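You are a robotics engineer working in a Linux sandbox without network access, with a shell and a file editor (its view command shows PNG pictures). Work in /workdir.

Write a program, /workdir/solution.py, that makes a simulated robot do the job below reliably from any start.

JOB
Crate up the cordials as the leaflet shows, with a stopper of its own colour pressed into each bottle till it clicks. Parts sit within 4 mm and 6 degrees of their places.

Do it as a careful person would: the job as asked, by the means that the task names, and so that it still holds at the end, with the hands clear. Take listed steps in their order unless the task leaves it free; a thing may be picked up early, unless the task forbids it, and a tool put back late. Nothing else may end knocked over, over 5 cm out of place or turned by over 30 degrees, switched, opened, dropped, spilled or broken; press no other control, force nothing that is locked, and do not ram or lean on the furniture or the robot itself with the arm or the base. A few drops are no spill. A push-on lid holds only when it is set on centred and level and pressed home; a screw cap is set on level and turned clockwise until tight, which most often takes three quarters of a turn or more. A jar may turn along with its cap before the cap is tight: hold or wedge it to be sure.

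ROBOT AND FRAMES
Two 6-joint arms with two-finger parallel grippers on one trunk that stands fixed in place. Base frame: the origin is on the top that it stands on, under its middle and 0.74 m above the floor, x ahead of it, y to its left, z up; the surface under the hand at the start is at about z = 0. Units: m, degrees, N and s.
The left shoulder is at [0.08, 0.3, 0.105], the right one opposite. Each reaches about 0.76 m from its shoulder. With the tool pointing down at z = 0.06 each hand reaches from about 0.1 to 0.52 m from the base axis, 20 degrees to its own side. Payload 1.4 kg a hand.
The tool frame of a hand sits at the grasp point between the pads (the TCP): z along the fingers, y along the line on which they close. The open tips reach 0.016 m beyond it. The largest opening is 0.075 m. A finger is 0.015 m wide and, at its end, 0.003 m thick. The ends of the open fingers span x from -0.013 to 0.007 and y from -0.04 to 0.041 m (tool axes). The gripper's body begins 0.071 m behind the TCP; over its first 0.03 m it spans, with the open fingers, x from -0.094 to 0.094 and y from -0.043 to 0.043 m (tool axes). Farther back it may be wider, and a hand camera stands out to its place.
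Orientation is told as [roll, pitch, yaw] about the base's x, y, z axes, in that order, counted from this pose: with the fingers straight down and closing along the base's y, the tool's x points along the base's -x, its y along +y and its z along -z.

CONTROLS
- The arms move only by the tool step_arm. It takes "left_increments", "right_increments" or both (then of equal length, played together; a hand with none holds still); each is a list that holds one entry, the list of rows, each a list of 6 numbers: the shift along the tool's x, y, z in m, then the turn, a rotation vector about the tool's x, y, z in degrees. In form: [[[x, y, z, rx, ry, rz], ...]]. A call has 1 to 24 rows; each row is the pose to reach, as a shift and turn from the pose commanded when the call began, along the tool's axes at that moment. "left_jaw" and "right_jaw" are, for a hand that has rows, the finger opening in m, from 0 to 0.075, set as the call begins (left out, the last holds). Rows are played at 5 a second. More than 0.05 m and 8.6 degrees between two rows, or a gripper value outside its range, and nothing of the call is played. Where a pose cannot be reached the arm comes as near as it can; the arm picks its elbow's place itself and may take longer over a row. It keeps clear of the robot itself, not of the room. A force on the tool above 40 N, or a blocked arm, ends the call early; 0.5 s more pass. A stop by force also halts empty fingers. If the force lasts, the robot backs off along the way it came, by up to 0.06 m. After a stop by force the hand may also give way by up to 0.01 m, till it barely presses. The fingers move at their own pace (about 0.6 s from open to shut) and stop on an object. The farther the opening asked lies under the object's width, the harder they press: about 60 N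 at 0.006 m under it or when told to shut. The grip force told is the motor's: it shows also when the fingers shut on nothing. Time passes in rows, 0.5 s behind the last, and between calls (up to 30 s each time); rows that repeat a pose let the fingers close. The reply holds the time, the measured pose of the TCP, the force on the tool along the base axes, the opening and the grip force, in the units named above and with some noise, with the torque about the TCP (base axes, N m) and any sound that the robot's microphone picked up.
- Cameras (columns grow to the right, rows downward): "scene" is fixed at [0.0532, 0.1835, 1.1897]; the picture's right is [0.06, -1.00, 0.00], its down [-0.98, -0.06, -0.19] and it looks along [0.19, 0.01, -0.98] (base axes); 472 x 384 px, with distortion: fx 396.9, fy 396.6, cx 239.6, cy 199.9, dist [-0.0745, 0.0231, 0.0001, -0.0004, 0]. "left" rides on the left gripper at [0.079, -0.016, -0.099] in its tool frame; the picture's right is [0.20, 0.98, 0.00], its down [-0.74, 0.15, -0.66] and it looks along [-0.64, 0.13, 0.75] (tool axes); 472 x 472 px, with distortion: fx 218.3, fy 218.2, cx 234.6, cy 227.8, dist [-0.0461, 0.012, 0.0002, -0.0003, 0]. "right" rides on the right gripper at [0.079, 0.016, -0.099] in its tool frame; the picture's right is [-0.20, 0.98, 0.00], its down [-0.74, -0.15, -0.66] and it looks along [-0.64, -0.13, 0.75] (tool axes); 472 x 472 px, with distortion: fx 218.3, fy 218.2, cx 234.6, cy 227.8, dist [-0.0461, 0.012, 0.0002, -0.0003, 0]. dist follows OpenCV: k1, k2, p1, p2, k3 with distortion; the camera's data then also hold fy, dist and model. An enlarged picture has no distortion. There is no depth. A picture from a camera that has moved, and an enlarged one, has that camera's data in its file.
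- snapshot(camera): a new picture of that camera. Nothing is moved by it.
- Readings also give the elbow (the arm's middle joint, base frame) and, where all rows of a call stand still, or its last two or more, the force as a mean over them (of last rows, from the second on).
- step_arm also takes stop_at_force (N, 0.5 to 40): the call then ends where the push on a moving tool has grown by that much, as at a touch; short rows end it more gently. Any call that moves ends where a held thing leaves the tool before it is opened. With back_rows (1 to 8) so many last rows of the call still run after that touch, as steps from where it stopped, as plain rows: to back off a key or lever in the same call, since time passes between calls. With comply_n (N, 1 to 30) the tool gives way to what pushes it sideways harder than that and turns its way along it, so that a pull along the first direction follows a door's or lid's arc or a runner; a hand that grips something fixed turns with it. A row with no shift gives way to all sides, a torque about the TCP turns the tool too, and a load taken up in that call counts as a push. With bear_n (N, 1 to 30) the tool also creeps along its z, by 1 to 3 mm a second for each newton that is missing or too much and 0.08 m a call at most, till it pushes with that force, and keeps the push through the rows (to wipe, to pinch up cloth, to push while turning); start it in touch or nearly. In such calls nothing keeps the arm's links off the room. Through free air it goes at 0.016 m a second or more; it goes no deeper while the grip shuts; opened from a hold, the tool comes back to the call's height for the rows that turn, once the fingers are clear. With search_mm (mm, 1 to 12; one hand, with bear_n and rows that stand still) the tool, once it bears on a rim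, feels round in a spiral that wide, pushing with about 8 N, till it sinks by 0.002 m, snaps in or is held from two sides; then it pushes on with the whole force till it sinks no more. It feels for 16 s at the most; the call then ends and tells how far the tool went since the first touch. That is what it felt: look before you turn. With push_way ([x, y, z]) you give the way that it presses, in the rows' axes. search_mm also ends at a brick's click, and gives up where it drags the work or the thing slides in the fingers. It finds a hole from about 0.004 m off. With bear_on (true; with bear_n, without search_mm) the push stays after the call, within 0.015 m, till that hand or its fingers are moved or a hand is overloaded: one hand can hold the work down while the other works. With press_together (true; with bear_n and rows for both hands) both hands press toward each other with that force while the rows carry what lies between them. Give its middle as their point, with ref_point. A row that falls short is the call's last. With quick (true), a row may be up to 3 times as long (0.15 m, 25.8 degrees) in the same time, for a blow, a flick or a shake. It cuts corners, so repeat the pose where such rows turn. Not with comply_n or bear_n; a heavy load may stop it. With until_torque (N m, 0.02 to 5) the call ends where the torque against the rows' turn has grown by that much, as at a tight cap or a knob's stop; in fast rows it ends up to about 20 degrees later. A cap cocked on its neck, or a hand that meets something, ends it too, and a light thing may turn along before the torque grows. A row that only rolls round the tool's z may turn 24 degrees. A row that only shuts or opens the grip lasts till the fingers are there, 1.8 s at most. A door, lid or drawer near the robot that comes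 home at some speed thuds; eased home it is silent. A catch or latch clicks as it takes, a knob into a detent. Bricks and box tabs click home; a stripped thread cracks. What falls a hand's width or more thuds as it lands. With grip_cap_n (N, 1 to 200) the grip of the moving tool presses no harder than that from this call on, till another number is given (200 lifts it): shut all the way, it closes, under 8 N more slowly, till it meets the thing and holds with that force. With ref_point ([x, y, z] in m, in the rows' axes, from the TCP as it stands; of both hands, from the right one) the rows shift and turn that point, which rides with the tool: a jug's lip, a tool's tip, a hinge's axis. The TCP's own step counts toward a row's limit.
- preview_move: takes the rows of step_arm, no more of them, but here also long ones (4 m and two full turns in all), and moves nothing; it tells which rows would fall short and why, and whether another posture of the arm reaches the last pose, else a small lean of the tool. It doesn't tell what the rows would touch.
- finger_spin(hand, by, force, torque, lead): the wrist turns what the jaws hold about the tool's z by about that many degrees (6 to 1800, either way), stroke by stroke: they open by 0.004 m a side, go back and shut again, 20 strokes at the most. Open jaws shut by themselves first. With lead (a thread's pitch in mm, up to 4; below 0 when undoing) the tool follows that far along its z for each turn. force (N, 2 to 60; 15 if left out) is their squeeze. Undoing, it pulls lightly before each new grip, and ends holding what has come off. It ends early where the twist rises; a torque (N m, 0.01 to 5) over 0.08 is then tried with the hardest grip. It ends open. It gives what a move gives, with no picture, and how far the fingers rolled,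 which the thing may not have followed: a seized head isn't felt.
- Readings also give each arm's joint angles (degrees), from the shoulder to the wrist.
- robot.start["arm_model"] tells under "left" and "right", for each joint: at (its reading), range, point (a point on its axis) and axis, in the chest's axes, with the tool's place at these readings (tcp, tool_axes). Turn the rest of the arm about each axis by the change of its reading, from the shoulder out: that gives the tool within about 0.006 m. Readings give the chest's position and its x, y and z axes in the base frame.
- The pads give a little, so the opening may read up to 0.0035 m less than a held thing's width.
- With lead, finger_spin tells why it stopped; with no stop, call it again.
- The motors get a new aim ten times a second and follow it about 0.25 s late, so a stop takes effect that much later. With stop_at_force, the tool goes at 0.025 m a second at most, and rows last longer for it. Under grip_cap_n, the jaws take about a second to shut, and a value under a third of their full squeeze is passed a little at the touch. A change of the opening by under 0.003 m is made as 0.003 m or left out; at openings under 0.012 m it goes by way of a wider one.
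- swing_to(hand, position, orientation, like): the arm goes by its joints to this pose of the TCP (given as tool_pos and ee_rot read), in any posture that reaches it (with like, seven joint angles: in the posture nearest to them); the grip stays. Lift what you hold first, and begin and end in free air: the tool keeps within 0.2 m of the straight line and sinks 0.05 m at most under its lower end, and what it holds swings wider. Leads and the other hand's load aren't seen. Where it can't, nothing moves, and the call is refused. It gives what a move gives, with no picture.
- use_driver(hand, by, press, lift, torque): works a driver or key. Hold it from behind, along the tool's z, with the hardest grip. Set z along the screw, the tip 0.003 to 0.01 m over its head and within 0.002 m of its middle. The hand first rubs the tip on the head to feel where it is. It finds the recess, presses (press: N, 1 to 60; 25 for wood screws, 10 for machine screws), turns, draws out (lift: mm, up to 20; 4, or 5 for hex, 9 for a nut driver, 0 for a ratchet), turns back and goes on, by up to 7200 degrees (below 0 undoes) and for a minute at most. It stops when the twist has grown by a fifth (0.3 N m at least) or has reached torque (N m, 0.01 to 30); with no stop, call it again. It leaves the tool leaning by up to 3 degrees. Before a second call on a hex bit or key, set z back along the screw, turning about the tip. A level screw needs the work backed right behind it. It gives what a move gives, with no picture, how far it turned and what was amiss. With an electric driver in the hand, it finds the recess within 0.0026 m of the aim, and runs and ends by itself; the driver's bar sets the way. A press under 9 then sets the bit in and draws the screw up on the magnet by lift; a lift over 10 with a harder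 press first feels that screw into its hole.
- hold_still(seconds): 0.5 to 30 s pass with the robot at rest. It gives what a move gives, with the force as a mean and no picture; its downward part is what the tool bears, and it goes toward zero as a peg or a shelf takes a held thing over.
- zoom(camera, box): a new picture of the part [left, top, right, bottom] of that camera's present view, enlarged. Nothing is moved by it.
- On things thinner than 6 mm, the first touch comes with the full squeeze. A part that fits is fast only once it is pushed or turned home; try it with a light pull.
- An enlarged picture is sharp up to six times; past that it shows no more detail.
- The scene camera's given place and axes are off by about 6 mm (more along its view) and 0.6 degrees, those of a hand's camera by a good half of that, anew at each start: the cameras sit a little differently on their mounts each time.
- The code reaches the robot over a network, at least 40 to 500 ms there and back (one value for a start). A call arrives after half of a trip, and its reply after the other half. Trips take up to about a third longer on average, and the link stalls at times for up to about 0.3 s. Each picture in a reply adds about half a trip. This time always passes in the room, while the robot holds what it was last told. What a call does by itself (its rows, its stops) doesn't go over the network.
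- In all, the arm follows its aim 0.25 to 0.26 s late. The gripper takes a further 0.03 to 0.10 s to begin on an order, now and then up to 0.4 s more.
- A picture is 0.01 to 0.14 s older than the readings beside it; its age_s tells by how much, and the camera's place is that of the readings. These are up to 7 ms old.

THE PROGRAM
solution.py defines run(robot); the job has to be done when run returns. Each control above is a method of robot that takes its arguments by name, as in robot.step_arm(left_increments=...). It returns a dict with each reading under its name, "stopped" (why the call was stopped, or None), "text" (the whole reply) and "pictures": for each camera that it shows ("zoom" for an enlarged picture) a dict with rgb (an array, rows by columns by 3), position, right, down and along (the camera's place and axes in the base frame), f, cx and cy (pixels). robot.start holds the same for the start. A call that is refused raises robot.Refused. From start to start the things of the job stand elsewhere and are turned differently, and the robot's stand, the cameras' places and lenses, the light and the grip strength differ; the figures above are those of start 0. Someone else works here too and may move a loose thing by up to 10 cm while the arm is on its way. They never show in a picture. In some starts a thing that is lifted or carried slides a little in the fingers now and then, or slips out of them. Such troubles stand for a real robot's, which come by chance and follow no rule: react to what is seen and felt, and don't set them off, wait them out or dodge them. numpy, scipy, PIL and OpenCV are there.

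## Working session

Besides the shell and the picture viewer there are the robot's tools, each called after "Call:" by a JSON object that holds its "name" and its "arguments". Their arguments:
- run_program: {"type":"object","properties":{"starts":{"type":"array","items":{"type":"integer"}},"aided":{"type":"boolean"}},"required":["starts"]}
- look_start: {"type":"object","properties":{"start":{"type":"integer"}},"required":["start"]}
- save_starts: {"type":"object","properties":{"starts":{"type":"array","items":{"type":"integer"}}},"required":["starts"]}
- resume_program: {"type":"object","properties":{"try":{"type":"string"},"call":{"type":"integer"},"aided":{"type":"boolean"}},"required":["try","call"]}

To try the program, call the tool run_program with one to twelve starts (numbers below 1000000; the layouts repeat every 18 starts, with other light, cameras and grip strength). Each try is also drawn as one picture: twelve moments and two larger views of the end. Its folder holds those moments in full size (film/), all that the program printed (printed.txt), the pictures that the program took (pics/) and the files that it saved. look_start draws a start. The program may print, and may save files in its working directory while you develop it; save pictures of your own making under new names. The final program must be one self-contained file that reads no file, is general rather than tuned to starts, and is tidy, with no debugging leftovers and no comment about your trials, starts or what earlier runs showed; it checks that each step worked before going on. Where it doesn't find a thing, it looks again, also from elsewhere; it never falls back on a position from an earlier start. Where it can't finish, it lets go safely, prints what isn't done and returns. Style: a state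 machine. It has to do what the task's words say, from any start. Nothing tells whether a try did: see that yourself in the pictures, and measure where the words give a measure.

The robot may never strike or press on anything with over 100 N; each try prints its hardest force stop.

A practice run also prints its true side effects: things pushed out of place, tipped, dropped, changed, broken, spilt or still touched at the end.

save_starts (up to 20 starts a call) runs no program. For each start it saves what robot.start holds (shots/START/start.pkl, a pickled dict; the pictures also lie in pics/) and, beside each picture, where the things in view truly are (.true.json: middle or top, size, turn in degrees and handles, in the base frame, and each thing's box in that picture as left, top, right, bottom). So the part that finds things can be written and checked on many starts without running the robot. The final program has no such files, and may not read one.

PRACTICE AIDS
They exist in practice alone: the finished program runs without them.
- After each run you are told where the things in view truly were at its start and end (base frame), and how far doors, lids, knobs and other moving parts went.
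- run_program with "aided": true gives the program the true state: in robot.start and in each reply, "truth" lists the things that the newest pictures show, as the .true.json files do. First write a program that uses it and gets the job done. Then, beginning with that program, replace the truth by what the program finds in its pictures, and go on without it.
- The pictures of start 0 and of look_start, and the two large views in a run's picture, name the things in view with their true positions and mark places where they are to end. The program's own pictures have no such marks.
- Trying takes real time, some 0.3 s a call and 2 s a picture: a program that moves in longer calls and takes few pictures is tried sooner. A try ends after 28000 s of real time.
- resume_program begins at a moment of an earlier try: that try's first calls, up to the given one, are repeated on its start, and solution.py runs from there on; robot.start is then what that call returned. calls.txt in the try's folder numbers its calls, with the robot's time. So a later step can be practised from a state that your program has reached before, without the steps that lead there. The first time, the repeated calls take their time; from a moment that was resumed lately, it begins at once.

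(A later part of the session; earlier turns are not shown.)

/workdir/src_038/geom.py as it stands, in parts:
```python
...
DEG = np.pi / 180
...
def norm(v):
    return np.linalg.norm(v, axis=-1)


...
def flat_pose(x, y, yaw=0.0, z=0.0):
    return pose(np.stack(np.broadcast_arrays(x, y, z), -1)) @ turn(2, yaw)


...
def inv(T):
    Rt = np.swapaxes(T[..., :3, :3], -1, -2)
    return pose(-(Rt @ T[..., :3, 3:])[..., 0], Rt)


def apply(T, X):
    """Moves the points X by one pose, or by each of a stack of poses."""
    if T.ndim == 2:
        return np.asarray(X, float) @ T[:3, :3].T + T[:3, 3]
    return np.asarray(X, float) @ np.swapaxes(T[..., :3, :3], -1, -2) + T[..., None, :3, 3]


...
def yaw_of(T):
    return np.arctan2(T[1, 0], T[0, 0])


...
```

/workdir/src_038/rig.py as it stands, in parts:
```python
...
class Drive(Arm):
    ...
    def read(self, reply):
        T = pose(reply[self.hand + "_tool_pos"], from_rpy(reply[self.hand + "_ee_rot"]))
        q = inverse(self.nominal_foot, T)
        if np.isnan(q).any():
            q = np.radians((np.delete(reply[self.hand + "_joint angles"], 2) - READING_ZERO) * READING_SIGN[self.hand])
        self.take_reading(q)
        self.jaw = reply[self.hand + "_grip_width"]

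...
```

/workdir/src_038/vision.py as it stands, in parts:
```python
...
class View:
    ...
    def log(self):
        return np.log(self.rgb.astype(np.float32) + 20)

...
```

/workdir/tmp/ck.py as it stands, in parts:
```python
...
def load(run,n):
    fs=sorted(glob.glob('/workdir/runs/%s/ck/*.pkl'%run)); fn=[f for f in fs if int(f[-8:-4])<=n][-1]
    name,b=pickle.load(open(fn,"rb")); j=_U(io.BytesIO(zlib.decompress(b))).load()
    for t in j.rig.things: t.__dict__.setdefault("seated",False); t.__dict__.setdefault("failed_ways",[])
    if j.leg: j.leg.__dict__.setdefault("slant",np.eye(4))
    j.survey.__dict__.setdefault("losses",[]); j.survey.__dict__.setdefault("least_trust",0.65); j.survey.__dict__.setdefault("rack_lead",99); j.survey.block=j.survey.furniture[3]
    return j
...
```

```bash
cd /workdir; cat src/look.py
```

```text
from survey import *

# ---------------------------------------------------------------- getting about and looking

HOME = np.radians([0, -15, -25, -15, 0, 0])
ABOVE_BOTTLES, ABOVE_ALL = 0.2, 0.29


def sample_points(thing):
    """A few points spread over a thing's outside."""
    corners = np.concatenate([solid.corners for solid in thing.shape.solids])
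    return apply(thing.pose, corners[::max(len(corners) // 12, 1)])


def trust_in(thing, fits):
    """The trust in each sample of a thing and of what rides on it (of all things, for None) in some fits."""
    outlines = [outline for fit in fits for part, outline in fit.items() if thing is None or part.rides_on(thing)]
    return np.concatenate([outline.trust for outline in outlines] + [[0]])


def merit_of(trust):
    return (trust - 0.25).sum()


def clearly_better(trust, other):
    return merit_of(trust) > max(1.2 * merit_of(other), 0) + 3


def misfits(thing, fits, least):
    """Whether much of a thing is in sight, and yet its edges are not where they should be."""
    trust = trust_in(thing, fits)
    return len(trust) > 40 and trust.mean() < least


class Pilot:
    """Takes the arms from place to place through free air."""

    def __init__(self, rig):
        self.rig = rig

    def space(self, arm, floor=0.0, robot_balls=None):
        things = [thing for thing in self.rig.known() if not (arm.load and thing.rides_on(arm.load))]
        robot_balls = np.r_[self.rig.stand_balls(), self.rig.other(arm).balls()] if robot_balls is None else robot_balls
        return Space(arm, things, robot_balls, self.rig.walls(), floor)

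    def ascent(self, arm, q, height):
        """Postures from q straight up, the tool leaning out as far as it must, till the hand is above a height."""
        space, T, path, extra = self.space(arm), forward(arm.foot.value, q), [q], 0.0
        while (arm_balls(link_frames(space.foot, path[-1]), arm.on_tool())[BASE_COUNT:] @ [0, 0, 1, -1]).min() < height:
            T, leans = lifted(T, 0.02), extra + np.arange(0, 14) * DEG
            Q = space.solve(pose(T[:3, 3]) @ turn(2, q[0]) @ turn(1, -leans) @ turn(2, -q[0]) @ pose(R=T[:3, :3]))
            if np.isnan(Q).all():
                break
            k = np.isnan(Q[:, 0]).argmin()
            extra = leans[k]
            path.append(Q[k])

    def rise(self, arm):
        """Lifts a hand clear of all that may stand on the table, before any of it is known."""
        path = self.ascent(arm, arm.joints, ABOVE_ALL)
        if len(path) > 1:
            arm.follow(path, 0.02)

    def overhead(self, arm, q):
        """A posture over q that is clear of the bottles, as far as there is room."""
        path = self.ascent(arm, q, ABOVE_BOTTLES)
        room = self.space(arm).clearance(path, arm.on_tool())
        return path[np.flatnonzero(room >= min(room[0], 0.02))[-1]]

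    def parked(self, arm, swivel):
        """A free posture with the hand high up, swung outward by about this angle."""
        Q = HOME + np.outer(swivel + np.radians([0, 20, -20, 40, -40, 60]), np.eye(6)[0] * SIDE[arm.hand])
        return Q[np.minimum(self.space(arm).clearance(Q, arm.on_tool()), 0.026).argmax()]

    def route(self, arm, q, jaw=None, floor=0.0):
        upright = arm.load.place.value[:3, :3] @ arm.load.pose[2, :3] if arm.load and self.keeps_level(arm, q) else None
        for margin, effort in ((0.025, 60), (0.014, 300), (0.009, 700))[:2 if floor else 3]:
            router = Router(self.space(arm, floor), arm.on_tool(jaw or 0.0), self.rig.rng, upright, margin)
            path = router.route(arm.joints, q, effort)
            if path is not None:
                return path
            upright = upright if arm.load and arm.load.kind == "bottle" else None
        return None

    @staticmethod
    def keeps_level(arm, q):
        """Whether what the arm holds is to stay as it is against the vertical."""
        return forward(arm.foot.value, q)[2, :3] @ arm.pose[2, :3] > np.cos(12 * DEG)

    def go(self, arm, q, jaw=None):
        """Takes an arm to a posture. The other one steps aside where it bars the way."""
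        path, other = self.route(arm, q, jaw), self.rig.other(arm)
        if path is None and other.load is None:
            aside = self.route(other, self.parked(other, 50 * DEG))
            if aside is not None:
                other.follow(aside)
                path = self.route(arm, q, jaw)
        if path is None:
            raise Trouble(f"the {arm.hand} arm finds no free way")
        arm.follow(path, 0.025 if arm.load else 0.04, jaw)
        if arm.distance_to(forward(arm.foot.value, q)) > 0.02:
            arm.regain()
            raise Trouble(f"the {arm.hand} arm has not arrived")

    def climb(self, arm):
        """Takes an empty hand straight up over the bottles, as far as there is room."""
        path = self.ascent(arm, arm.joints, ABOVE_BOTTLES)
        room = self.space(arm).clearance(path, arm.on_tool())
        path = path[:(room < min(room[0], 0.008) - 0.001).argmax() or None]
        if len(path) > 1:
            arm.follow(path, 0.04)

    def fly(self, arm, q, jaw=None):
        self.climb(arm)
        self.go(arm, q, jaw)


class Lookout:
    """Puts the cameras where they see what matters, and holds the belief against their pictures."""
    ENOUGH_FIXES = 5  # a fix is a picture from a hand that fits the known things, and so tells the errors of its arm

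    def __init__(self, rig, pilot, survey):
        self.rig, self.pilot, self.survey = rig, pilot, survey
        self.fixes = dict.fromkeys(HANDS, 0)

    def high_postures(self, arm, floor, count, robot_balls=None):
        """Free postures at random."""
        Q = self.rig.rng.uniform([-115, -60, -55, -100, -50, -80], [115, 70, 45, -8, 50, 80], (count, 6)) * DEG
        Q[:, 0] = Q[:, 0] * 0.85 - 15 * DEG * SIDE[arm.hand]
        Q[:, 3] = np.clip(self.rig.rng.uniform(-75, 25, count) * DEG - Q[:, 1] - Q[:, 2], -120 * DEG, -8 * DEG)
        space = self.pilot.space(arm, floor, robot_balls)
        return Q[(space.slack(Q) > 0) & (space.clearance(Q, hand_balls(arm.hand, OPEN)) >= space.NEAR)]

    def shade(self, arm, Q, X):
        """For each posture: which points the arm would hide from the scene camera."""
        balls = arm_balls(link_frames(arm.foot.value, Q), PALM_BALLS[::3] + [0, 0, 0, 0.025])
        return np.array([behind_balls(self.rig.scene.value[:3, 3], X, b) for b in balls])

    def sight(self, arm, Q, X, balls):
        """For each posture: how near its camera would see each point, as one over the distance."""
        lens = self.rig.lenses[arm.hand]
        own = moved_balls(inv(arm.mount.value), finger_balls(OPEN)[::2] * [1, 1, 1, 1.5])
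        cameras, seen = forward(arm.foot.value, Q) @ arm.mount.value, []
        for C, Y in zip(cameras, apply(inv(cameras), X)):
            ok = (Y[:, 2] > 0.12) & lens.shows(lens.project(Y), 25)
            if ok.any():
                ok[ok] = ~behind_balls(np.zeros(3), Y[ok], own) & ~behind_balls(C[:3, 3], X[ok], balls)
            seen.append(ok / np.maximum(norm(Y), 0.25))
        return np.array(seen)

    def uncover(self, arm):
        """Moves an arm to where it hides the least from the scene camera."""
        grid = np.meshgrid(range(-120, 121, 15), (-45, -30, -15, 0), (-40, -20, 0, 20))
        swivel, shoulder, elbow = (angles.ravel() * DEG for angles in grid)
        Q = np.c_[swivel, shoulder, elbow, np.clip(-60 * DEG - shoulder - elbow, -2, -0.15), np.zeros((len(swivel), 2))]
        Q = Q[self.pilot.space(arm, ABOVE_ALL - 0.02).clearance(Q, arm.on_tool()) > 0.025]
        if len(Q):
            hides = self.shade(arm, Q, TABLE_POINTS) @ self.survey.chances / self.survey.chances.sum()
            best = Q[np.argsort(hides + 0.01 * travel(Q - arm.joints))[:4]]
            routes = (self.pilot.route(arm, q, floor=self.floor) for q in best)
            path = next((path for path in routes if path is not None), None)
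            if path is not None:
                arm.follow(path, 0.04)

    @property
    def floor(self):
        """The height over which no thing can be in the way that has not been found."""
        return (ABOVE_BOTTLES if self.survey.leaflet.found else ABOVE_ALL - 0.02) - 0.02

    def tour(self, arm, count):
        """Looks at the table from postures that are unlike each other, which also tells the errors of the arm."""
        rig, survey = self.rig, self.survey
        Q = self.high_postures(arm, self.floor + 0.02, 4000)
        apart, balls = np.full(len(Q), 1.0), rig.other(arm).balls()
        for _ in range(count if len(Q) else 0):
            things = [thing for thing in rig.known() if thing.kind not in ("leaflet", "rack")]
            X, weights = [thing.middle for thing in things], [1 + 4 * (t.root in survey.unproven) for t in things]
            if survey.sought():
                X += list(TABLE_POINTS[rig.rng.choice(len(TABLE_POINTS), 30, p=survey.chances / survey.chances.sum())])
                weights += [0.5 if self.fixes[arm.hand] < 3 else 2] * 30
            worth = self.sight(arm, Q, np.array(X), balls) @ weights
            k = np.argmax(np.sqrt(worth / (worth.max() + 1e-9)) * apart - 0.05 * travel(Q - arm.joints))
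            apart = np.minimum(apart, norm((Q - Q[k]) * [0.8, 0.8, 0.8, 0.8, 1, 0.7]))
            path = self.pilot.route(arm, Q[k], floor=self.floor)
            if path is not None:
                arm.follow(path, 0.04)
                paints = self.watch(rig.picture(arm.hand), arm.hand)
                if paints and survey.sought():
                    survey.search(paints)

    def hunt(self):
        """Looks for all that is missing, with the scene camera and with those of the free hands."""
        survey, arms = self.survey, [arm for arm in self.rig.arms.values() if not arm.load]
        missing = survey.missing()
        for attempt in range(5):
            if attempt == 3:
                survey.lower_the_bar()
            for step in (self.pilot.climb, self.uncover):
                for arm in arms:
                    step(arm)
            survey.search(self.watch(survey.whole_scene(), "scene"))
            for arm in arms:
                calibrated = self.fixes[arm.hand] >= self.ENOUGH_FIXES
                if not calibrated or survey.sought() or survey.unproven and attempt:
                    self.tour(arm, 3 if calibrated else 7)
            for thing in survey.loose():
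                if thing.found and thing in missing and survey.likenesses(thing):
                    self.check(thing)
                if thing.flavour and thing in survey.unproven and attempt == 1:
                    survey.lose(thing)
            missing, doubted = survey.missing(), survey.sought() or survey.unproven.intersection(survey.loose())
            if not missing and min(self.fixes.values()) >= self.ENOUGH_FIXES and (attempt or not doubted):
                return

    def stand_by(self, arm, busy, X, also, face):
        """Posts an arm clear of the other one's busy postures, with its camera on the points X, unless hemmed in.

        A flat thing is not to be seen edge on: face is its normal, and nil for other things.
        """
        other, stand = self.rig.other(arm), self.rig.stand_balls()
        balls = arm_balls(link_frames(other.foot.value, busy), PALM_BALLS[::3] + [0, 0, 0, 0.025])
        Q = self.high_postures(arm, ABOVE_BOTTLES - 0.02, 2500, stand)
        if self.pilot.space(arm, ABOVE_BOTTLES - 0.04, stand).clearance(arm.joints[None], arm.on_tool())[0] > 0.015:
            Q = np.r_[[arm.joints], Q]
        if not len(Q):
            raise Trouble(f"the {arm.hand} arm finds no room")
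        own = arm_balls(link_frames(arm.foot.value, Q), hand_balls(arm.hand, OPEN)[::4])[:, FIXED_COUNT:]
        gaps = np.min([ball_gaps(own, posed).min(1) for posed in balls], 0) + 0.015 * (travel(Q - arm.joints) < 0.001)
        Q = Q[gaps >= min(0.075, gaps.max() - 0.008)]
        rays = unit(X.mean(0) - (forward(arm.foot.value, Q) @ arm.mount.value)[:, :3, 3])
        across = norm(np.cross(rays, unit(X.mean(0) - self.rig.scene.value[:3, 3])))
        worth = np.sqrt(self.sight(arm, Q, X, balls[-1]).mean(1) / 3) * (0.4 + 0.6 * across) * (rays[:, 2] < -0.2)
        worth *= 1 - 0.7 * np.maximum(norm(face) - np.abs(rays @ face) / 0.45, 0)
        Q, worth = Q[worth >= np.sort(worth)[-80:][0]], worth[worth >= np.sort(worth)[-80:][0]]
        worth -= self.shade(arm, Q, X).mean(1) + 0.3 * self.shade(arm, Q, also).mean(1)
        q = Q[np.argmax(worth + 0.15 * (travel(Q - arm.joints) < 0.001))]
        if travel(q - arm.joints) > 0.001 and (not other.load or self.pilot.route(arm, q, OPEN) is not None):
            self.pilot.fly(arm, q, OPEN)

    def verdict(self, thing, outlines, paints):
        """Whether a view bears a thing's pose out (1), gainsays it (-1) or can't tell (0)."""
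        def judged(value, low, high):
            return int(value > high) - int(value < low)

        parts, votes = [thing] if thing.flavour else self.survey.family(thing), 0
        for part in parts:
            if part.flavour:
                seen, match = paints.agreement(part, self.rig.known(), self.rig.balls())
                samples = len(outlines[part].edge) if part in outlines else 0
                edges = np.clip(3 * (outlines[part].support - 0.3), -0.4, 0.6) if samples > 25 else 0
                if seen > 0.25:  # in the hand's shadow the paint is hard to tell
                    votes += judged(max(match, -0.5 if part.held else -1) + edges, -0.2, 0.2)
                elif part is thing and samples > 40:
                    votes += judged(edges, -0.35, 0.1)
        wood = np.concatenate([outlines[part].trust for part in parts if part in outlines and not part.flavour] + [[]])
        return int(np.sign(votes + (2 * judged(wood.mean(), 0.3, 0.45) if len(wood) > 15 else 0)))

    def watch(self, view, camera):
        """Holds the loose things against a wide view. Returns its paints, unless the camera could not be placed."""
        rig, survey, saved = self.rig, self.survey, self.rig.belief.save()
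        outlines, paints = rig.fit(view), Paints(view, rig)
        verdicts = {thing: self.verdict(thing, outlines, paints) for thing in survey.loose() if thing.found}
        if camera in HANDS and sum(verdicts.values()) < (2 if self.fixes[camera] < 3 else 0):
            rig.belief.restore(saved)
            paints = None
            if self.fixes[camera] < self.ENOUGH_FIXES:
                return None
        elif camera in HANDS:
            self.fixes[camera] += 1
            survey.prove([thing for thing, verdict in verdicts.items() if verdict > 0], view)
        for thing, verdict in verdicts.items():
            if verdict < 0 and not survey.often_lost(thing):
                self.check(thing)
        return paints

    def check(self, thing):
        """Takes a closer look at a loose thing, and loses it where that does not bear it out."""
        verdicts = self.look([thing], [name for name in CAMERAS if self.fixes.get(name, 1)], thorough=True)[thing]
        if min(verdicts, default=0) < 0 and sum(verdicts) < (thing in self.survey.unproven):
            self.survey.lose(thing)

    def all_in_place(self, cameras):
        """Whether the loose things still are where they were."""
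        missing = len(self.survey.missing())
        for name in cameras:
            self.watch(self.rig.picture(name), name)
        return len(self.survey.missing()) == missing

    def close_views(self, things, cameras, X):
        """Enlarged views of the points X, from those cameras that would show any of the things."""
        rig, views = self.rig, []
        parts = [part for thing in things for part in self.survey.family(thing)]
        for name in cameras:
            lens = rig.lenses[name]
            ahead = X[apply(inv(lens.camera()[0]), X)[:, 2] > 0.03]
            shown = [len(Outline(lens, part, rig.known(), rig.balls()).edge) for part in parts]
            if len(ahead) and max(shown, default=0) >= 6:
                views.append(rig.picture_of(name, (ahead[:, None] + corners(*[(-0.014, 0.014)] * 3)).reshape(-1, 3)))
        return views

    def better_pose(self, thing, views, fits, thorough):
        """A pose, beyond the doubt that there was, which the views bear out clearly better; or None."""
        trust = trust_in(thing, fits)
        guesses = [(T, 0.3) for T in self.survey.likenesses(thing)] if thorough else []
        if thorough and thing.kind == "stopper" and not thing.bearer and trust.mean() < 0.5:
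            guesses += [(T, 0.3) for view in views for T in self.survey.nearby(thing, Paints(view, self.rig))]
        if thing.held and thing.kind == "stopper" and len(views) > 1 and trust.mean() < 0.68:
            guesses += [(T, 0.2) for T in self.survey.depths(thing)]
        if thing.held and trust.mean() < (0.5 if thing.flavour else 0.66):
            guesses += [(thing.pose, scale) for scale in (1, 1.5, 2, 3)]
            guesses += [(T, 1) for T in self.survey.slides(thing) if trust.mean() < 0.35]
        elif trust.mean() < 0.6:
            guesses += [(thing.pose, 1)]
        orders = [views, views[::-1]][:1 + ("divider" in thing.kind)]  # edge on, a divider's faces are easily mixed up
        trials = [self.survey.trial(thing, T, scale, order) for T, scale in guesses for order in orders]
        best, T = max(trials, key=lambda trial: merit_of(trial[0]), default=(trust, None))
        return T if clearly_better(best, trust) else None

    def refined_fits(self, things, views, thorough):
        """Fits the belief to some views, and tries other poses for the things that do not fit well."""
        rig = self.rig
        saved, fits = rig.belief.save(), [rig.fit(view) for view in views]
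        for thing in things:
            T = self.better_pose(thing, views, fits, thorough)
            if T is not None:
                fitted, T = rig.belief.save(), inv(thing.bearer.pose) @ T if thing.bearer else T
                rig.belief.restore(saved)
                self.survey.suppose(thing, thing.bearer.pose @ T if thing.bearer else T, 0.5)
                supposed, refits = rig.belief.save(), [rig.fit(view) for view in views]
                if merit_of(trust_in(thing, refits)) > merit_of(trust_in(thing, fits)):
                    saved, fits = supposed, refits
                else:
                    rig.belief.restore(fitted)
        return fits

    def look(self, things, cameras, X=None, thorough=False, strict=False):
        """Fits the belief to enlarged pictures of some things. Returns the verdicts on each and on what bears it.

        In a strict look it is not enough that the first thing is about there: its edges have to fit, too, or else
        nothing is learnt from the pictures.
        """
        rig, X = self.rig, np.concatenate([sample_points(thing) for thing in things]) if X is None else X
        views, first = self.close_views(things, cameras, X), things[0]
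        things = list(dict.fromkeys([thing.root for thing in things] + things))
        for thing in things:
            thing.loosen(0.15)
        saved, fits = rig.belief.save(), self.refined_fits(things, views, thorough)
        if any(misfits(thing, fits, 0.42) for thing in things):  # an arm may be farther off than was thought
            fitted = rig.belief.save()
            rig.belief.restore(saved)
            for arm in rig.arms.values():
                arm.wobble.loosen(10 * arm.WOBBLE)
            refits = self.refined_fits(things, views, thorough)
            if clearly_better(trust_in(None, refits), trust_in(None, fits)):
                fits = refits
            else:
                rig.belief.restore(fitted)
        if strict and misfits(first, fits, 0.3):
            rig.belief.restore(saved)
            return {thing: [-1] * (thing is first) for thing in things}
        paints = [Paints(view, rig) for view in views]
        return {thing: [self.verdict(thing, *shown) for shown in zip(fits, paints)] for thing in things}
```

```bash
cd /workdir; cat tmp/ck.py; sed -n 1,200p src/shapes.py
```

```text
import sys,os,io,zlib,glob; sys.path.insert(0,'/workdir')
from dev import *
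import job as J
from job import *
np.set_printoptions(precision=3,suppress=True,linewidth=190)
class _U(pickle.Unpickler):
    def persistent_load(s,n): return getattr(J,n)
def load(run,n):
    fs=sorted(glob.glob('/workdir/runs/%s/ck/*.pkl'%run)); fn=[f for f in fs if int(f[-8:-4])<=n][-1]
    name,b=pickle.load(open(fn,"rb")); j=_U(io.BytesIO(zlib.decompress(b))).load()
    for t in j.rig.things: t.__dict__.setdefault("seated",False); t.__dict__.setdefault("failed_ways",[])
    if j.leg: j.leg.__dict__.setdefault("slant",np.eye(4))
    j.survey.__dict__.setdefault("losses",[]); j.survey.__dict__.setdefault("least_trust",0.65); j.survey.__dict__.setdefault("rack_lead",99); j.survey.block=j.survey.furniture[3]
    return j
class Stop(Exception): pass
DOUBT=Stopper.size_doubt
def replay_to(run,ck_run,n,call,base=0):
    """Replays from a checkpoint till the look that ends at this call. Returns the job, and the views of that look."""
    j=load(ck_run,n); R=Replay(run); R.k=n-base; j.rig.robot=R; f=Lookout.close_views; out=[]
    def g(s,*a):
        v=f(s,*a)
        if R.k+base>=call: out.append(v); raise Stop
        return v
    Lookout.close_views=g
    name=pickle.load(open('/workdir/runs/%s/ck/%04d.pkl'%(ck_run,n),'rb'))[0]; state=getattr(j,name)
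    try:
        while True: state=state()
    except Stop: pass
    finally: Lookout.close_views=f
    return j,out[0]
from kin import *

# ---------------------------------------------------------------- shapes
# An edge is an array of samples. Each holds a point, the tangent, a direction across the edge, and the way
# that the colour (log RGB) changes in that direction; a change of zero stands for any.

ANY = np.zeros(3)
LIGHTER, WHITER = unit([1, 1, 1.2]), unit([0.3, 0.5, 1])
HUES = {"plum": unit([0.1, -1, 0.6]), "apple": unit([0.2, 0.55, -1]), "rhubarb": unit([0.7, -1, 0.3])}


class Solid:
    """The convex hull of some corners."""

    def __init__(self, corners):
        planes = np.unique(ConvexHull(corners).equations.round(6), axis=0)
        self.corners, self.normals, self.offsets = np.array(corners), planes[:, :3], planes[:, 3]

    def distance(self, X):
        return (self.normals @ X.T + self.offsets[:, None]).max(0)

    def hides(self, eye, X, margin):
        a = (self.normals @ eye + self.offsets - margin)[:, None]
        b = self.normals @ X.T + (self.offsets - margin)[:, None]
        t = a / np.where(np.abs(a - b) < 1e-12, 1e-12, a - b)
        return np.where(a > 0, np.where(b > 0, 2, t), 0).max(0) < np.where((a <= 0) & (b > 0), t, 1).min(0)


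def corners(xs, ys, zs):
    return np.array([(x, y, z) for x in xs for y in ys for z in zs], float)


def box(xs, ys, zs):
    return Solid(corners(xs, ys, zs))


def circle(radius, z, angles):
    return np.c_[radius * np.cos(angles), radius * np.sin(angles), np.full(len(angles), z)]


def steps(a, b, step):
    """Points from a to b, both included, no farther apart than the step."""
    a, b = np.asarray(a, float), np.asarray(b, float)
    return np.linspace(a, b, int(np.ceil(np.linalg.norm(b - a) / step - 1e-9)) + 1)


def line_edge(a, b, step, across=ANY, change=ANY):
    a, b = np.asarray(a, float), np.asarray(b, float)
    n = int(np.clip(round(norm(b - a) / step), 1, 60))
    edge = np.empty((n, 12))
    edge[:, :3] = a + ((np.arange(n) + 0.5) / n)[:, None] * (b - a)
    edge[:, 3:] = np.concatenate([unit(b - a), across, change])
    return edge


def ring_edge(radius, z, angles, across, change):
    out = circle(1, 0, angles)
    return np.c_[circle(radius, z, angles), circle(1, 0, angles + np.pi / 2),
                 out * across[0] + UP * across[1], np.tile(change, (len(angles), 1))]


def frame_edges(x, y, z, step, inward):
    """A level rectangle that is lighter on its inner side (1), its outer side (-1) or either (0)."""
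    P = np.array([(-x, -y, z), (x, -y, z), (x, y, z), (-x, y, z)])
    return [line_edge(a, b, step, inward * np.cross(UP, unit(b - a)), LIGHTER * abs(inward))
            for a, b in zip(P, np.roll(P, -1, 0))]


def upright_edges(x, y, bottom, top, eye, step):
    """Those upright corners of a box that are on its outline."""
    return [line_edge((i * x, j * y, bottom), (i * x, j * y, top), step)
            for i in (-1, 1) for j in (-1, 1) if (eye[0] * i > x) != (eye[1] * j > y)]


class Shape:
    """Solids for occlusion and collision, and the edges seen from an eye. The origin is under the middle.

    What can be held also has a mass and balls that fill it. Rests are the poses that it can lie in on the table.
    """
    solids, rests, height, radius = (), (), 0.0, 0.0
    balance = 0.4  # at what share of its height its weight acts
    size_doubt = 0.0  # by what share its size in a picture may mislead about its distance
    most_yaw, guess_doubt = np.pi / 2, 0.4  # how far round its marks are sought, and how loose a first guess is

    def marks(self, step):
        """The level edges that it can be found by, wherever it is seen from."""
        return []

    def edges(self, eye, step):
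        return self.marks(step)

    def halts(self, uprightness=-1):
        """The poses in which it may be set down on the table, on its way to standing upright."""
        return self.rests[:1 if uprightness > 0.9 else 2]

    def distance(self, X):
        return np.min([solid.distance(X) for solid in self.solids], 0)

    def hides(self, eye, X, margin):
        return np.any([solid.hides(eye, X, margin) for solid in self.solids], 0)


class Crate(Shape):
    outer, inner, height, floor, radius = (0.0965, 0.065), (0.0865, 0.057), 0.074, 0.008, 0.123
    pitch, row = 0.059, 0.0295
    mass = 0.0  # it is only ever drawn over the table, which bears it

    def __init__(self):
        (L, W), (l, w), top = self.outer, self.inner, (0, self.height)
        self.solids = [box((-L, L), (s * w, s * W), top) for s in (-1, 1)]
        self.solids += [box((s * l, s * L), (-W, W), top) for s in (-1, 1)]
        grid = corners(steps(0.005 - L, L - 0.005, 0.02), steps(0.005 - W, W - 0.005, 0.02), (0.005, 0.036, 0.069))
        self.balls = np.array([(x, y, z, 0.005) for x, y, z in grid if abs(x) > l or abs(y) > w])

    def marks(self, step):
        return frame_edges(*self.outer, self.height, step, 1) + frame_edges(*self.inner, self.height, step, -1)

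    def edges(self, eye, step):
        return self.marks(step) + upright_edges(*self.outer, 0.005, self.height, eye, step)


class Rack(Shape):
    """The stand that the dividers come in."""
    half, floor, height, radius, pitch = (0.095, 0.066), 0.012, 0.026, 0.117, 0.05
    most_yaw = np.pi

    def __init__(self):
        L, W = self.half
        self.solids = [box((-L, L), (-W, W), (0, self.floor))]
        self.solids += [box((-L, L), k * self.pitch + s * np.array([0.0028, 0.0088]), (self.floor, self.height))
                        for k in (-1, 0, 1) for s in (-1, 1)]

    def marks(self, step):
        return frame_edges(*self.half, self.floor, step, 0)


class Divider(Shape):
    height, half_thickness, half_slot, slot_end, mass = 0.086, 0.002, 0.0026, 0.0415, 0.04

    def __init__(self, length, slots, slots_up):
        self.half, self.radius = length / 2, np.hypot(length, self.height) / 2
        h, H, s, end = self.half, self.height, self.half_slot, self.slot_end
        self.solids = [box((-h, h), (-self.half_thickness, self.half_thickness), (0, H))]
        slotted = [(h, H)]
        for x in sorted(slots, reverse=True):
            slotted += [(x + s + 0.003, H), (x + s, H - 0.004), (x + s, end),
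                        (x - s, end), (x - s, H - 0.004), (x - s - 0.003, H)]
        outline = np.array(slotted + [(-h, H), (-h, 0), (h, 0)])
        self.outline = outline if slots_up else (outline * [1, -1] + [0, H])[::-1]
        self.balls = np.array([(x, 0, z, 0.002) for x in steps(0.002 - h, h - 0.002, 0.014)
                               for z in steps(0.002, H - 0.002, 0.017)])

    def marks(self, step):
        return frame_edges(self.half, self.half_thickness, self.height, step, 1)

    def edges(self, eye, step):
        t, found = self.half_thickness, []
        for a, b in zip(self.outline, np.roll(self.outline, -1, 0)):
            if norm(b - a) < 0.01:
                continue
            out = unit([b[1] - a[1], 0, a[0] - b[0]])
            rim_seen = out @ (eye - [a[0], 0, a[1]]) > 0
            for side in (-1, 1):
                face_seen = eye[1] * side > t
                if rim_seen or face_seen:
                    change = LIGHTER if face_seen and rim_seen and out[2] > 0.9 else ANY
                    across = out - [0, side, 0] if change is LIGHTER else ANY
                    found.append(line_edge((a[0], side * t, a[1]), (b[0], side * t, b[1]), step, across, change))
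        return found


class Block(Shape):
    """The bar with holes that lies on the table. It is only kept clear of."""
    half, height, radius, pitch, hole = (0.145, 0.02), 0.018, 0.147, 0.048, 0.0098

    def __init__(self):
        L, W = self.half
        self.solids = [box((-L, L), (-W, W), (0, self.height))]

    def marks(self, step):
        hole = ring_edge(self.hole, self.height, np.arange(8) * np.pi / 4, (1, 0), LIGHTER)
        holes = [hole + np.eye(12)[0] * self.pitch * k for k in np.arange(6) - 2.5]
        return frame_edges(*self.half, self.height, step, 1) + holes


class Leaflet(Shape):
    """A board that faces along -x and leans back on a prop."""
    half, height, radius, front, ridge, back = 0.2103, 0.2663, 0.27, -0.0972, 0.0507, 0.0965
    most_yaw, guess_doubt = 60 * DEG, 1.5

    def __init__(self):
        self.solids = [Solid([(x, y, z) for x, z in ((self.front, 0), (self.ridge, self.height), (self.back, 0))
                              for y in (-self.half, self.half)])]

    def marks(self, step):
        """Its front edge, spots of paper on its face and spots of bare table beside it. Spots have no tangent."""
        spots = [(self.front + (self.ridge - self.front) * z / self.height, y, z)
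                 for z in (0.01, 0.12, 0.24) for y in steps(0.015 - self.half, self.half - 0.015, 0.04)]
        spots += [(self.front + x, s * (self.half + y), 0) for x in (0, 0.02) for y in (0.02, 0.04) for s in (-1, 1)]
        return [self.edges(None, step)[0], np.c_[spots, np.zeros((len(spots), 9))]]
```

```bash
cd /workdir; cat src/vision.py; sed -n 200,307p src/shapes.py
```

```text
from belief import *

# ---------------------------------------------------------------- fitting the belief to a picture


class View:
    """A picture, with the function that gives its camera's pose."""

    def __init__(self, picture, camera):
        self.rgb, self.camera = picture["rgb"], camera
        self.focal = np.array([picture["f"], picture.get("fy", picture["f"])])
        self.centre = np.array([picture["cx"], picture["cy"]])
        self.bulge = picture["dist"][:2] if picture.get("dist") is not None else (0, 0)
        self.size = np.array(self.rgb.shape[1::-1])

    @cached_property
    def log(self):
        return np.log(self.rgb.astype(np.float32) + 20)

    @cached_property
    def black(self):
        """Where the picture shows the robot's own black parts, or is too dark to show anything."""
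        red, green, blue = np.moveaxis(cv2.blur(self.rgb, (3, 3)), -1, 0)
        grey, dark = (green < 75) & (green > 0.75 * red) & (blue > 0.9 * red), (red < 12) & (blue < 12)
        return cv2.erode(np.uint8(grey | dark), np.ones((5, 5)))

    def clear(self, Y, border=0):
        """Which points in the camera's frame are in the picture, and not in its black parts."""
        uv = self.project(Y)
        u, v = np.clip(uv + 0.5, 0, self.size - 1).astype(int).T
        return (Y[:, 2] > 0.025) & self.shows(uv, border) & (self.rgb is None or self.black[v, u] == 0)

    def project(self, Y):
        """Pixels of points in the camera's frame."""
        xy = Y[..., :2] / np.maximum(Y[..., 2:], 1e-3)
        r2 = np.minimum((xy ** 2).sum(-1, keepdims=True), 3)
        return xy * (1 + self.bulge[0] * r2 + self.bulge[1] * r2 * r2) * self.focal + self.centre

    def pixels(self, X):
        return self.project(apply(inv(self.camera()[0]), X))

    def rays(self, uv):
        """Directions in the base frame through these pixels."""
        xy = bent = (uv - self.centre) / self.focal
        for _ in range(4):
            r2 = (xy ** 2).sum(-1, keepdims=True)
            xy = bent / (1 + self.bulge[0] * r2 + self.bulge[1] * r2 * r2)
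        return np.c_[xy, np.ones(len(xy))] @ self.camera()[0][:3, :3].T

    def shows(self, uv, border=0):
        return ((uv >= border) & (uv <= self.size - 1 - border)).all(-1)


def behind_balls(eye, X, balls):
    """Which points are hidden from the eye by any of the balls (x, y, z, radius)."""
    centres, radii = balls[:, :3] - eye, balls[:, 3]
    apart = norm(centres) > radii + 0.005
    centres, radii = centres[apart], radii[apart]
    depth = norm(X - eye)
    along = np.clip(unit(X - eye) @ centres.T, 0, depth[:, None])
    gaps = (centres ** 2).sum(1) - 2 * along * (unit(X - eye) @ centres.T) + along ** 2
    return (gaps < radii ** 2).any(1)


def hidden(eye, X, things, balls, owner=None):
    covered = behind_balls(eye, X, balls)
    rays = unit(X - eye)
    for thing in things:
        to_middle = thing.middle - eye
        near = ~covered & (to_middle @ to_middle - (rays @ to_middle) ** 2 < (thing.shape.radius + 0.005) ** 2)
        if near.any():
            back = inv(thing.pose)
            margin = -0.0007 if thing is owner else 0.001
            covered[near] = thing.shape.hides(apply(back, eye), apply(back, X[near]), margin)
    return covered


class Outline:
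    """The samples of one thing's edges that a view should show."""
    SPACING = 8

    def __init__(self, view, thing, things, balls):
        self.view, self.thing = view, thing
        C, T = view.camera()[0], thing.pose
        self.scale = view.focal[0] / max(norm(thing.middle - C[:3, 3]), 0.05)
        edges = thing.shape.edges(apply(inv(T), C[:3, 3]), self.SPACING / self.scale)
        self.samples = np.concatenate(edges + [np.zeros((0, 12))])
        self.edge = np.repeat(np.arange(len(edges)), [len(e) for e in edges])
        X = apply(T, self.samples[:, :3])
        seen = view.clear(apply(inv(C), X), 5)
        if seen.any():
            seen[seen] = ~hidden(C[:3, 3], X[seen], things, balls, thing)
        self.samples, self.edge = self.samples[seen], self.edge[seen]

    def linearise(self, C, camera_jacobian):
        """Finds pixels and normals, and how they shift with the thing's own small motion against the camera."""
        T, jacobian = self.thing.frame()
        self.from_errors = adjoint(inv(T)) @ (jacobian - camera_jacobian)
        M, X = inv(C) @ T, self.samples[:, :3]
        Y = apply(M, X)
        self.uv = self.view.project(Y)
        G = (self.view.project(Y[:, None] + 1e-5 * M[:3, :3].T) - self.uv[:, None]) / 1e-5
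        tangent = unit(np.einsum("nji,nj->ni", G, self.samples[:, 3:6]))
        self.normal = np.c_[-tangent[:, 1], tangent[:, 0]]
        g = np.einsum("nji,ni->nj", G, self.normal)
        flip = np.where((g * self.samples[:, 6:9]).sum(1) < 0, -1, 1)[:, None]
        self.normal, g = self.normal * flip, g * flip
        self.slopes, self.ray = np.c_[g, np.cross(X, g)], np.r_[X.mean(0) - inv(M)[:3, 3], 0, 0, 0]

    def strengths(self, reach):
        """How well the picture shows each sample's edge at every half pixel along its normal."""
        offsets, beside = np.arange(-reach - 5, reach + 5.1, 0.5), np.array([-2.5, -0.8, 0.8, 2.5])
        tangent = self.normal[:, ::-1] * [1, -1]
        uv = self.uv[:, None, None] + offsets[:, None, None] * self.normal[:, None, None]
        uv = (uv + beside[:, None] * tangent[:, None, None]).astype(np.float32).reshape(len(self.uv), -1, 2)
        colour = cv2.remap(self.view.log, uv, None, cv2.INTER_LINEAR, borderMode=cv2.BORDER_REPLICATE)
        colour = colour.reshape(len(uv), len(offsets), len(beside), 3).mean(2)
        fine = 2 * ndimage.gaussian_filter1d(colour, 1.6, axis=1, order=1)
        sharp = fine - 2 * ndimage.gaussian_filter1d(colour.mean(2, keepdims=True), 6, axis=1, order=1)
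        change = self.samples[:, None, 9:]
        signed = np.minimum((fine * change).sum(-1), (sharp * change).sum(-1))
        unsigned = 0.7 * norm(sharp) * ((fine * sharp).sum(-1) > 0)
        return np.where(change.any(-1), np.maximum(signed, 0), unsigned)[:, 10:-10]

    def match(self, window):
        """Finds the edge near each sample: its offset in pixels and how far it can be trusted."""
        strength, window = self.strengths(5), window * (1 + 0.00025 * min(self.scale, 5000))
        offsets = np.arange(-4.5, 4.6, 0.5)
        before, at, after = strength[:, :-2], strength[:, 1:-1], strength[:, 2:]
        merit = np.sqrt(at) * np.exp(-0.5 * (offsets / window) ** 2) * ((at > before) & (at >= after))
        pick = np.arange(len(at)), merit.argmax(1)
        a, b, c = before[pick], at[pick] * (merit[pick] > 0), after[pick]
        self.offset = offsets[pick[1]] + np.clip(0.25 * (a - c) / np.minimum(a - 2 * b + c, -1e-9), -0.25, 0.25)
        self.trust = b * b / (b * b + 0.02 ** 2) / (1 + (self.offset / window) ** 2) ** 2

    def information(self):
        """Normal equations of the matches.

        The samples of one edge share a bias, so they count for less; so does what the size tells of the distance.
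        """
        shared = 0.25 ** 2 + (0.00012 * self.scale) ** 2
        weight = self.trust / (0.35 ** 2 + shared * np.bincount(self.edge, self.trust)[self.edge])
        H, g = self.slopes.T @ (self.slopes * weight[:, None]), self.slopes.T @ (weight * self.offset)
        doubt = self.ray * self.thing.shape.size_doubt
        discount = np.eye(6) - np.outer(H @ doubt, doubt) / (1 + doubt @ H @ doubt)
        return discount @ H, discount @ g

    @property
    def support(self):
        return self.trust.mean() if len(self.edge) else 0.0


def stacked(outlines, view):
    C, jacobian = view.camera()
    for outline in outlines:
        outline.linearise(C, jacobian)
    return np.concatenate([outline.from_errors for outline in outlines])


def coarse_change(belief, view, outlines, rng):
    """Searches the likely errors for those that bring the most samples on to edges."""
    A = stacked(outlines, view)
    variances, axes = np.linalg.eigh(A @ belief.covariance @ A.T)
    sigmas = np.sqrt(np.maximum(variances, 1e-14))
    shifts = np.concatenate([o.slopes @ (axes * sigmas)[6 * k:6 * k + 6] for k, o in enumerate(outlines)])
    effects, ways = np.linalg.eigh(shifts.T @ shifts / len(shifts))
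    ways = ways[:, effects > 0.4 ** 2][:, -9:]
    if not ways.size:
        return np.zeros(Belief.SIZE)
    shifts = shifts @ ways
    extent, count = np.sqrt((shifts ** 2).sum(1).mean()), ways.shape[1]
    reach = int(np.clip(3.5 * extent, 6, 70))
    strength = np.concatenate([o.strengths(reach) for o in outlines])
    strength = strength / (strength + 0.05)
    rows = np.arange(len(shifts)) * strength.shape[1]
    tries = np.r_[np.zeros((1, count)), rng.normal(size=(min(2500, int(300 * extent) + 200), count)) * 1.2]
    for blur in [b for b in (8, 5.6, 4, 2.8, 2, 1.4, 1, 0.7) if b < max(extent * 0.6, 1.1)]:
        soft = ndimage.gaussian_filter1d(strength, 2 * blur, axis=1, mode="constant").ravel()
        places = np.clip(((tries @ shifts.T + reach) * 2 + 0.5).astype(int), 0, strength.shape[1] - 1)
        best = tries[np.argsort(0.001 * (tries ** 2).sum(1) - soft[places + rows].mean(1))[:40]]
        scatter = np.linalg.cholesky(np.linalg.inv(2 * np.eye(count) + 4 * shifts.T @ shifts / len(rows) / blur ** 2))
        tries = np.r_[best, best[(40 * rng.random(500) ** 2).astype(int)] + rng.normal(size=(500, count)) @ scatter.T]
    return belief.covariance @ A.T @ (axes / sigmas) @ ways @ best[0]


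def fit_view(belief, view, wanted, things, balls, rng, search=True):
    """Corrects the belief so that the wanted things match the view. Returns their outlines, with their support."""
    def outlines_now():
        covering = balls()
        return [o for o in (Outline(view, t, things, covering) for t in wanted) if len(o.edge) >= 6]

    before, change = belief.values(), np.zeros(Belief.SIZE)
    outlines = outlines_now()
    if outlines and search:
        change = coarse_change(belief, view, outlines, rng)
        belief.shift(before, change)
        outlines = outlines_now()
    used, gain = outlines, None
    for window in (2, 1.5, 1.2, 1) if outlines else ():
        stacked(outlines, view)
        for outline in outlines:
            outline.match(window)
        used = [o for o in outlines if o.support > (0.25 if window < 1.3 else 0.1)]
        if not used:
            break
        A = np.concatenate([o.from_errors for o in used])
        H, g = np.zeros((len(A), len(A))), np.zeros(len(A))
        for k, outline in enumerate(used):
            H[6 * k:6 * k + 6, 6 * k:6 * k + 6], g[6 * k:6 * k + 6] = outline.information()
        PA = belief.covariance @ A.T
        gain = np.linalg.solve((np.eye(len(A)) + H @ A @ PA).T, PA.T).T
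        change = gain @ (g + H @ A @ change)
        belief.shift(before, change)
    if used:
        covariance = belief.covariance - gain @ H @ PA.T
        belief.covariance = (covariance + covariance.T) / 2
    else:
        belief.shift(before, np.zeros(Belief.SIZE))
    return outlines
        return [self.edges(None, step)[0], np.c_[spots, np.zeros((len(spots), 9))]]

    def edges(self, eye, step):
        P = np.array([(self.front, -self.half, 0.0007), (self.front, self.half, 0.0007),
                      (self.ridge, self.half, self.height), (self.ridge, -self.half, self.height)])
        return [line_edge(a, b, step, P.mean(0) - (a + b) / 2, WHITER) for a, b in zip(P, np.roll(P, -1, 0))]


class Turned(Shape):
    """A body of revolution. The profile runs from the bottom up: radius, height, and the paint of the face above."""

    def __init__(self, profile, hulls, hue):
        self.profile, self.paints = np.array([p[:2] for p in profile]), [p[2] for p in profile]
        self.hue, self.height = hue, self.profile[:, 1].max()
        self.radius = np.hypot(self.height / 2, self.profile[:, 0].max())
        around = np.arange(14) * np.pi / 7
        self.solids = [Solid(np.concatenate([circle(r, z, around) for r, z in hull])) for hull in hulls]
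        rise = np.diff(self.profile, axis=0)
        self.normals = unit(np.c_[rise[:, 1], -rise[:, 0]])
        self.patches = np.concatenate([self.band_patches(k) for k, paint in enumerate(self.paints)
                                       if paint in ("colour", "white")])

    def band_patches(self, k):
        """Samples of a painted face: point, normal times area, and 1 where it is white."""
        angles = (np.arange(10) + k / 2) * np.pi / 5
        (r, z), (nr, nz) = self.profile[k:k + 2].mean(0), self.normals[k]
        area = norm(self.profile[k + 1] - self.profile[k]) * r * np.pi / 5
        return np.c_[circle(r, z, angles), circle(nr, nz, angles) * area, np.full(10, self.paints[k] == "white")]

    def contrast(self, paint, beside=None):
        """How the colour changes on to a paint from the one beside it, or from the background."""
        if paint in ("glass", "bore", "plug"):
            return -self.hue if beside == "colour" else ANY
        if paint == "white":
            return unit(0.5 * WHITER - self.hue) if beside == "colour" else WHITER
        if paint == "colour":
            return self.hue if beside in (None, paint) else -self.contrast(beside, paint)
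        return None

    def edges(self, eye, step):
        bearing, away, found = np.arctan2(eye[1], eye[0]), max(np.hypot(eye[0], eye[1]), 1e-6), []
        for k, (nr, nz) in enumerate(self.normals):
            (r0, z0), (r1, z1) = self.profile[k:k + 2]
            change = self.contrast(self.paints[k])
            cosine = (nr * r0 - nz * (eye[2] - z0)) / (nr * away + 1e-12)
            if change is not None and abs(cosine) < 0.97 and z1 - z0 > 0.004:
                for a in bearing + np.arccos(cosine) * np.array([-1, 1]):
                    c, s = np.cos(a), np.sin(a)
                    found.append(line_edge((r0 * c, r0 * s, z0), (r1 * c, r1 * s, z1), step,
                                           (-nr * c, -nr * s, -nz), change))
            if k:
                found += self.ring_edges(k, bearing, away, eye[2], step)
        return found

    def ring_edges(self, k, bearing, away, level, step):
        r, z = self.profile[k]
        n = int(np.clip(2 * np.pi * r / step, 10, 48))
        angles = (np.arange(n) + 0.5) * 2 * np.pi / n
        facing = self.normals[k - 1:k + 1] @ np.array([away * np.cos(angles) - r, np.full(n, level - z)])
        below, above = facing / np.hypot(away, level - z)
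        lower, upper = self.paints[k - 1:k + 1]
        inward = -self.normals[k - 1:k + 1].sum(0)
        rise = np.array([inward[1], -inward[0]])
        both = (below > 0.25) & (above > 0.25) & bool(lower and upper and lower != upper)
        cases = [((below > 0) & (above < 0), inward, self.contrast(lower)),
                 ((above > 0) & (below < 0), inward, self.contrast(upper)),
                 (both, rise, self.contrast(upper, lower) if both.any() else None)]
        return [ring_edge(r, z, bearing + angles[seen], across, change)
                for seen, across, change in cases if change is not None and seen.any()]


def tipped(middle, tilt, height):
    """The pose of a thing that is tipped by so many degrees, with its middle at this height."""
    return pose(UP * height) @ turn(1, tilt * DEG) @ pose(-UP * middle)


class Bottle(Turned):
    mass = 0.38
    rests = (np.eye(4), tipped(0.0825, 90, 0.026))

    def __init__(self, flavour):
        profile = [(0, 0, None), (0.026, 0, None), (0.026, 0.025, "colour"), (0.0262, 0.053, "white"),
                   (0.0262, 0.086, "colour"), (0.0261, 0.097, "colour"), (0.0235, 0.111, "colour"),
                   (0.0158, 0.127, None), (0.013, 0.136, "glass"), (0.013, 0.157, None), (0.0142, 0.158, "glass"),
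                   (0.0142, 0.164, "glass"), (0.0132, 0.165, "glass"), (0.0095, 0.165, "bore"), (0.0095, 0.163, None)]
        hulls = [[(0.0262, 0), (0.0262, 0.097), (0.0235, 0.111), (0.012, 0.136)], [(0.014, 0.128), (0.014, 0.165)]]
        super().__init__(profile, hulls, HUES[flavour])
        self.balls = np.r_[[(0, 0, z, 0.027) for z in (0.026, 0.045, 0.064, 0.083, 0.102)],
                           [(0, 0, 0.125, 0.018), (0, 0, 0.15, 0.015)],
                           np.c_[circle(0.02, 0.006, np.arange(10) * np.pi / 5), np.full(10, 0.006)]]


class Stopper(Turned):
    mass, plug, size_doubt = 0.008, 0.015, 0.04
    rests = (np.eye(4), tipped(0.0145, 90, 0.015), tipped(0.0145, 64, 0.013), tipped(0.0145, 180, 0.0145))

    def __init__(self, flavour):
        profile = [(0, 0, "plug"), (0.007, 0, "plug"), (0.0092, 0.0025, "plug"), (0.0092, 0.0146, "colour"),
                   (0.015, 0.0146, "colour"), (0.015, 0.027, "colour"), (0.013, 0.029, "colour"),
                   (0.007, 0.029, "colour"), (0, 0.029, None)]
        hulls = [[(0.007, 0), (0.0092, 0.0025), (0.0092, 0.015)], [(0.015, 0.015), (0.015, 0.027), (0.013, 0.029)]]
        super().__init__(profile, hulls, HUES[flavour])
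        head = circle(0.008, 0.022, np.arange(6) * np.pi / 3)
        self.balls = np.r_[[(0, 0, 0.009, 0.009)], np.c_[head, np.full(6, 0.007)]]

    def halts(self, uprightness=-1):
        """No hold turns it from its head quite on to its side, so it is laid down aslant and tips by itself."""
        return super().halts(uprightness) + (() if uprightness > -0.9 else (tipped(0.0145, 105, 0.0177), self.rests[3]))
```

```bash
cd /workdir; cat > tmp/t105.py <<'E'
import sys,re; sys.path.insert(0,'/workdir/tmp')
from ck import *
np.set_printoptions(precision=2,suppress=True,linewidth=190)
S=[]
for d in sorted(glob.glob('runs/0*_start*')):
    if int(d[5:8]) not in eval(sys.argv[1]): continue
    try: log=pickle.load(open(d+'/rec.pkl','rb')); txt=open(d+'/log.txt').read()
    except Exception: continue
    if 'is packed' not in open(d+'/printed.txt').read() or 'PREPARE' not in txt: continue
    ser={}
    for n,e in enumerate(log):
        r=e[2]
        if not(isinstance(r,dict) and r.get('pictures') and 'truth' in r): continue
        tr=r['truth']['things'] if isinstance(r['truth'],dict) else r['truth']
        c=[x for x in tr if 'crate' in x['name']]
        if not c: continue
        c=c[0]; cy=c['yaw']*DEG; M=inv(flat_pose(*c['centre'][:2],cy))
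        for x in tr:
            p=apply(M,np.array(x['centre']))
            if 'bottle' in x['name'] and abs(p[0])<.08 and abs(p[1])<.05 and p[2]<.094:
                k=(int(np.round(p[0]/.059)),int(np.sign(p[1]))); ser.setdefault(k,[]).append((n,(p[:2]-[k[0]*.059,k[1]*.0295])*1e3,cy))
    first={}; last={}; pre={}
    for f in sorted(glob.glob(d+'/ck/*.pkl')):
        n=int(f[-8:-4])
        if n<200: continue
        j=load(d[5:],n)
        if not j.stages: continue
        for pl in j.stages[2]+j.stages[3]:
            if pl.thing:
                k=(int(np.round(pl.local[0,3]/.059)),int(np.sign(pl.local[1,3])))
                e=(pl.thing.place.value-pl.local)[:2,3]*1e3; 
                fl=1 if np.cos(yaw_of(j.crate.pose)-ser[k][-1][2])>0 else -1
                k=(k[0]*fl,k[1]*fl); e=e*fl
                sd=np.sqrt(np.diag(j.rig.belief.covariance)[pl.thing.place.rows][:2])*1e3
                first.setdefault(k,(n,e,sd)); last[k]=(n,e,sd)
                if not any(p.thing for p in j.stages[4]): pre[k]=(n,e,sd)
    for k in first:
        tr=lambda n:[s[1] for s in ser[k] if s[0]<=n][-1] if ser[k][0][0]<=n else ser[k][0][1]
        S.append((d[5:],k,first[k][1],tr(first[k][0]),pre[k][1],tr(pre[k][0]),last[k][1],ser[k][-1][1],last[k][2]))
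pickle.dump(S,open('tmp/t105.pkl','wb'))
for a,name in ((2,'first'),(4,'pre'),(6,'last')):
    B=np.array([s[a] for s in S]); T=np.array([s[a+1] for s in S])
    print(name,len(S),'rms belief',np.sqrt((B**2).mean(0)),'rms truth',np.sqrt((T**2).mean(0)),'rms diff',np.sqrt(((B-T)**2).mean(0)),'sqrt cov',np.sqrt((B*T).mean(0)),'|B| pct',np.percentile(norm(B),[50,90,99,100]))
for s in sorted(S,key=lambda s:-norm(s[7]+s[6]))[:14]: print(*s)
E
time ./py tmp/t105.py "(38,39)"
```

```text
first 138 rms belief [1.14 1.14] rms truth [1.35 1.25] rms diff [0.71 0.68] sqrt cov [1.15 1.09] |B| pct [1.35 2.37 3.38 3.61]
pre 138 rms belief [1.5  1.35] rms truth [1.35 1.25] rms diff [1.19 1.01] sqrt cov [1.15 1.09] |B| pct [1.59 3.11 4.49 4.68]
last 138 rms belief [1.33 1.27] rms truth [1.43 1.16] rms diff [0.97 0.79] sqrt cov [1.2  1.08] |B| pct [1.47 2.63 4.12 5.  ]
038_start217 (1, 1) [-3.34 -1.09] [-3.54 -2.43] [-4.4  -1.07] [-3.54 -2.43] [-4.83 -1.3 ] [-2.94 -1.63] [0.04 0.04]
038_start215 (0, -1) [2.62 1.74] [2.66 2.71] [3.95 1.97] [2.66 2.71] [3.41 2.49] [3.26 1.91] [0.04 0.03]
038_start207 (0, -1) [2.98 2.04] [2.63 2.17] [3.62 2.35] [2.63 2.17] [3.14 2.25] [2.63 2.17] [0.04 0.03]
038_start220 (0, -1) [2.51 1.34] [3.5  0.85] [3.72 1.3 ] [3.5  0.85] [3.04 1.07] [ 3.86 -0.08] [0.09 0.07]
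038_start221 (-1, -1) [2.56 0.16] [3.44 0.55] [2.3  1.15] [3.44 0.55] [2.56 0.07] [3.44 0.55] [0.08 0.07]
039_start239 (0, -1) [ 0.58 -0.1 ] [ 3.93 -0.07] [-1.63  2.46] [ 3.93 -0.07] [2.07 0.49] [ 3.93 -0.07] [0.09 0.07]
038_start214 (0, -1) [-2.39  0.2 ] [-2.51  1.45] [-2.03  0.91] [-2.51  1.45] [-2.36  1.15] [-2.51  1.45] [0.04 0.03]
039_start239 (0, 1) [-1.32 -1.  ] [-1.05 -1.24] [-3.9 -1.5] [-1.05 -1.24] [-3.51 -1.8 ] [-1.05 -1.24] [0.03 0.03]
039_start230 (1, -1) [1.51 1.81] [1.01 1.58] [2.05 2.27] [1.01 1.58] [2.41 2.39] [1.01 1.58] [0.03 0.04]
038_start221 (0, -1) [2.09 0.98] [2.46 1.59] [2.27 2.11] [2.46 1.59] [1.57 1.74] [2.46 1.59] [0.05 0.03]
039_start237 (0, -1) [-2.5  1. ] [-2.99  0.38] [-2.02  0.85] [-2.99  0.38] [-1.99  1.18] [-2.99  0.38] [0.07 0.1 ]
039_start236 (-1, -1) [ 1.48 -1.68] [ 1.54 -0.89] [ 1.57 -2.2 ] [ 1.54 -0.89] [ 1.53 -2.24] [ 2.53 -1.04] [0.04 0.04]
039_start236 (0, 1) [ 0.47 -2.6 ] [ 0.27 -2.21] [-0.8  -3.06] [ 0.27 -2.21] [-0.99 -2.82] [-0.71 -2.05] [0.04 0.03]
038_start215 (1, -1) [1.56 1.81] [1.46 2.44] [1.66 2.21] [1.46 2.44] [1.62 1.65] [1.46 2.44] [0.04 0.03]
real	0m4.602s
user	0m4.385s
sys	0m0.148s
```

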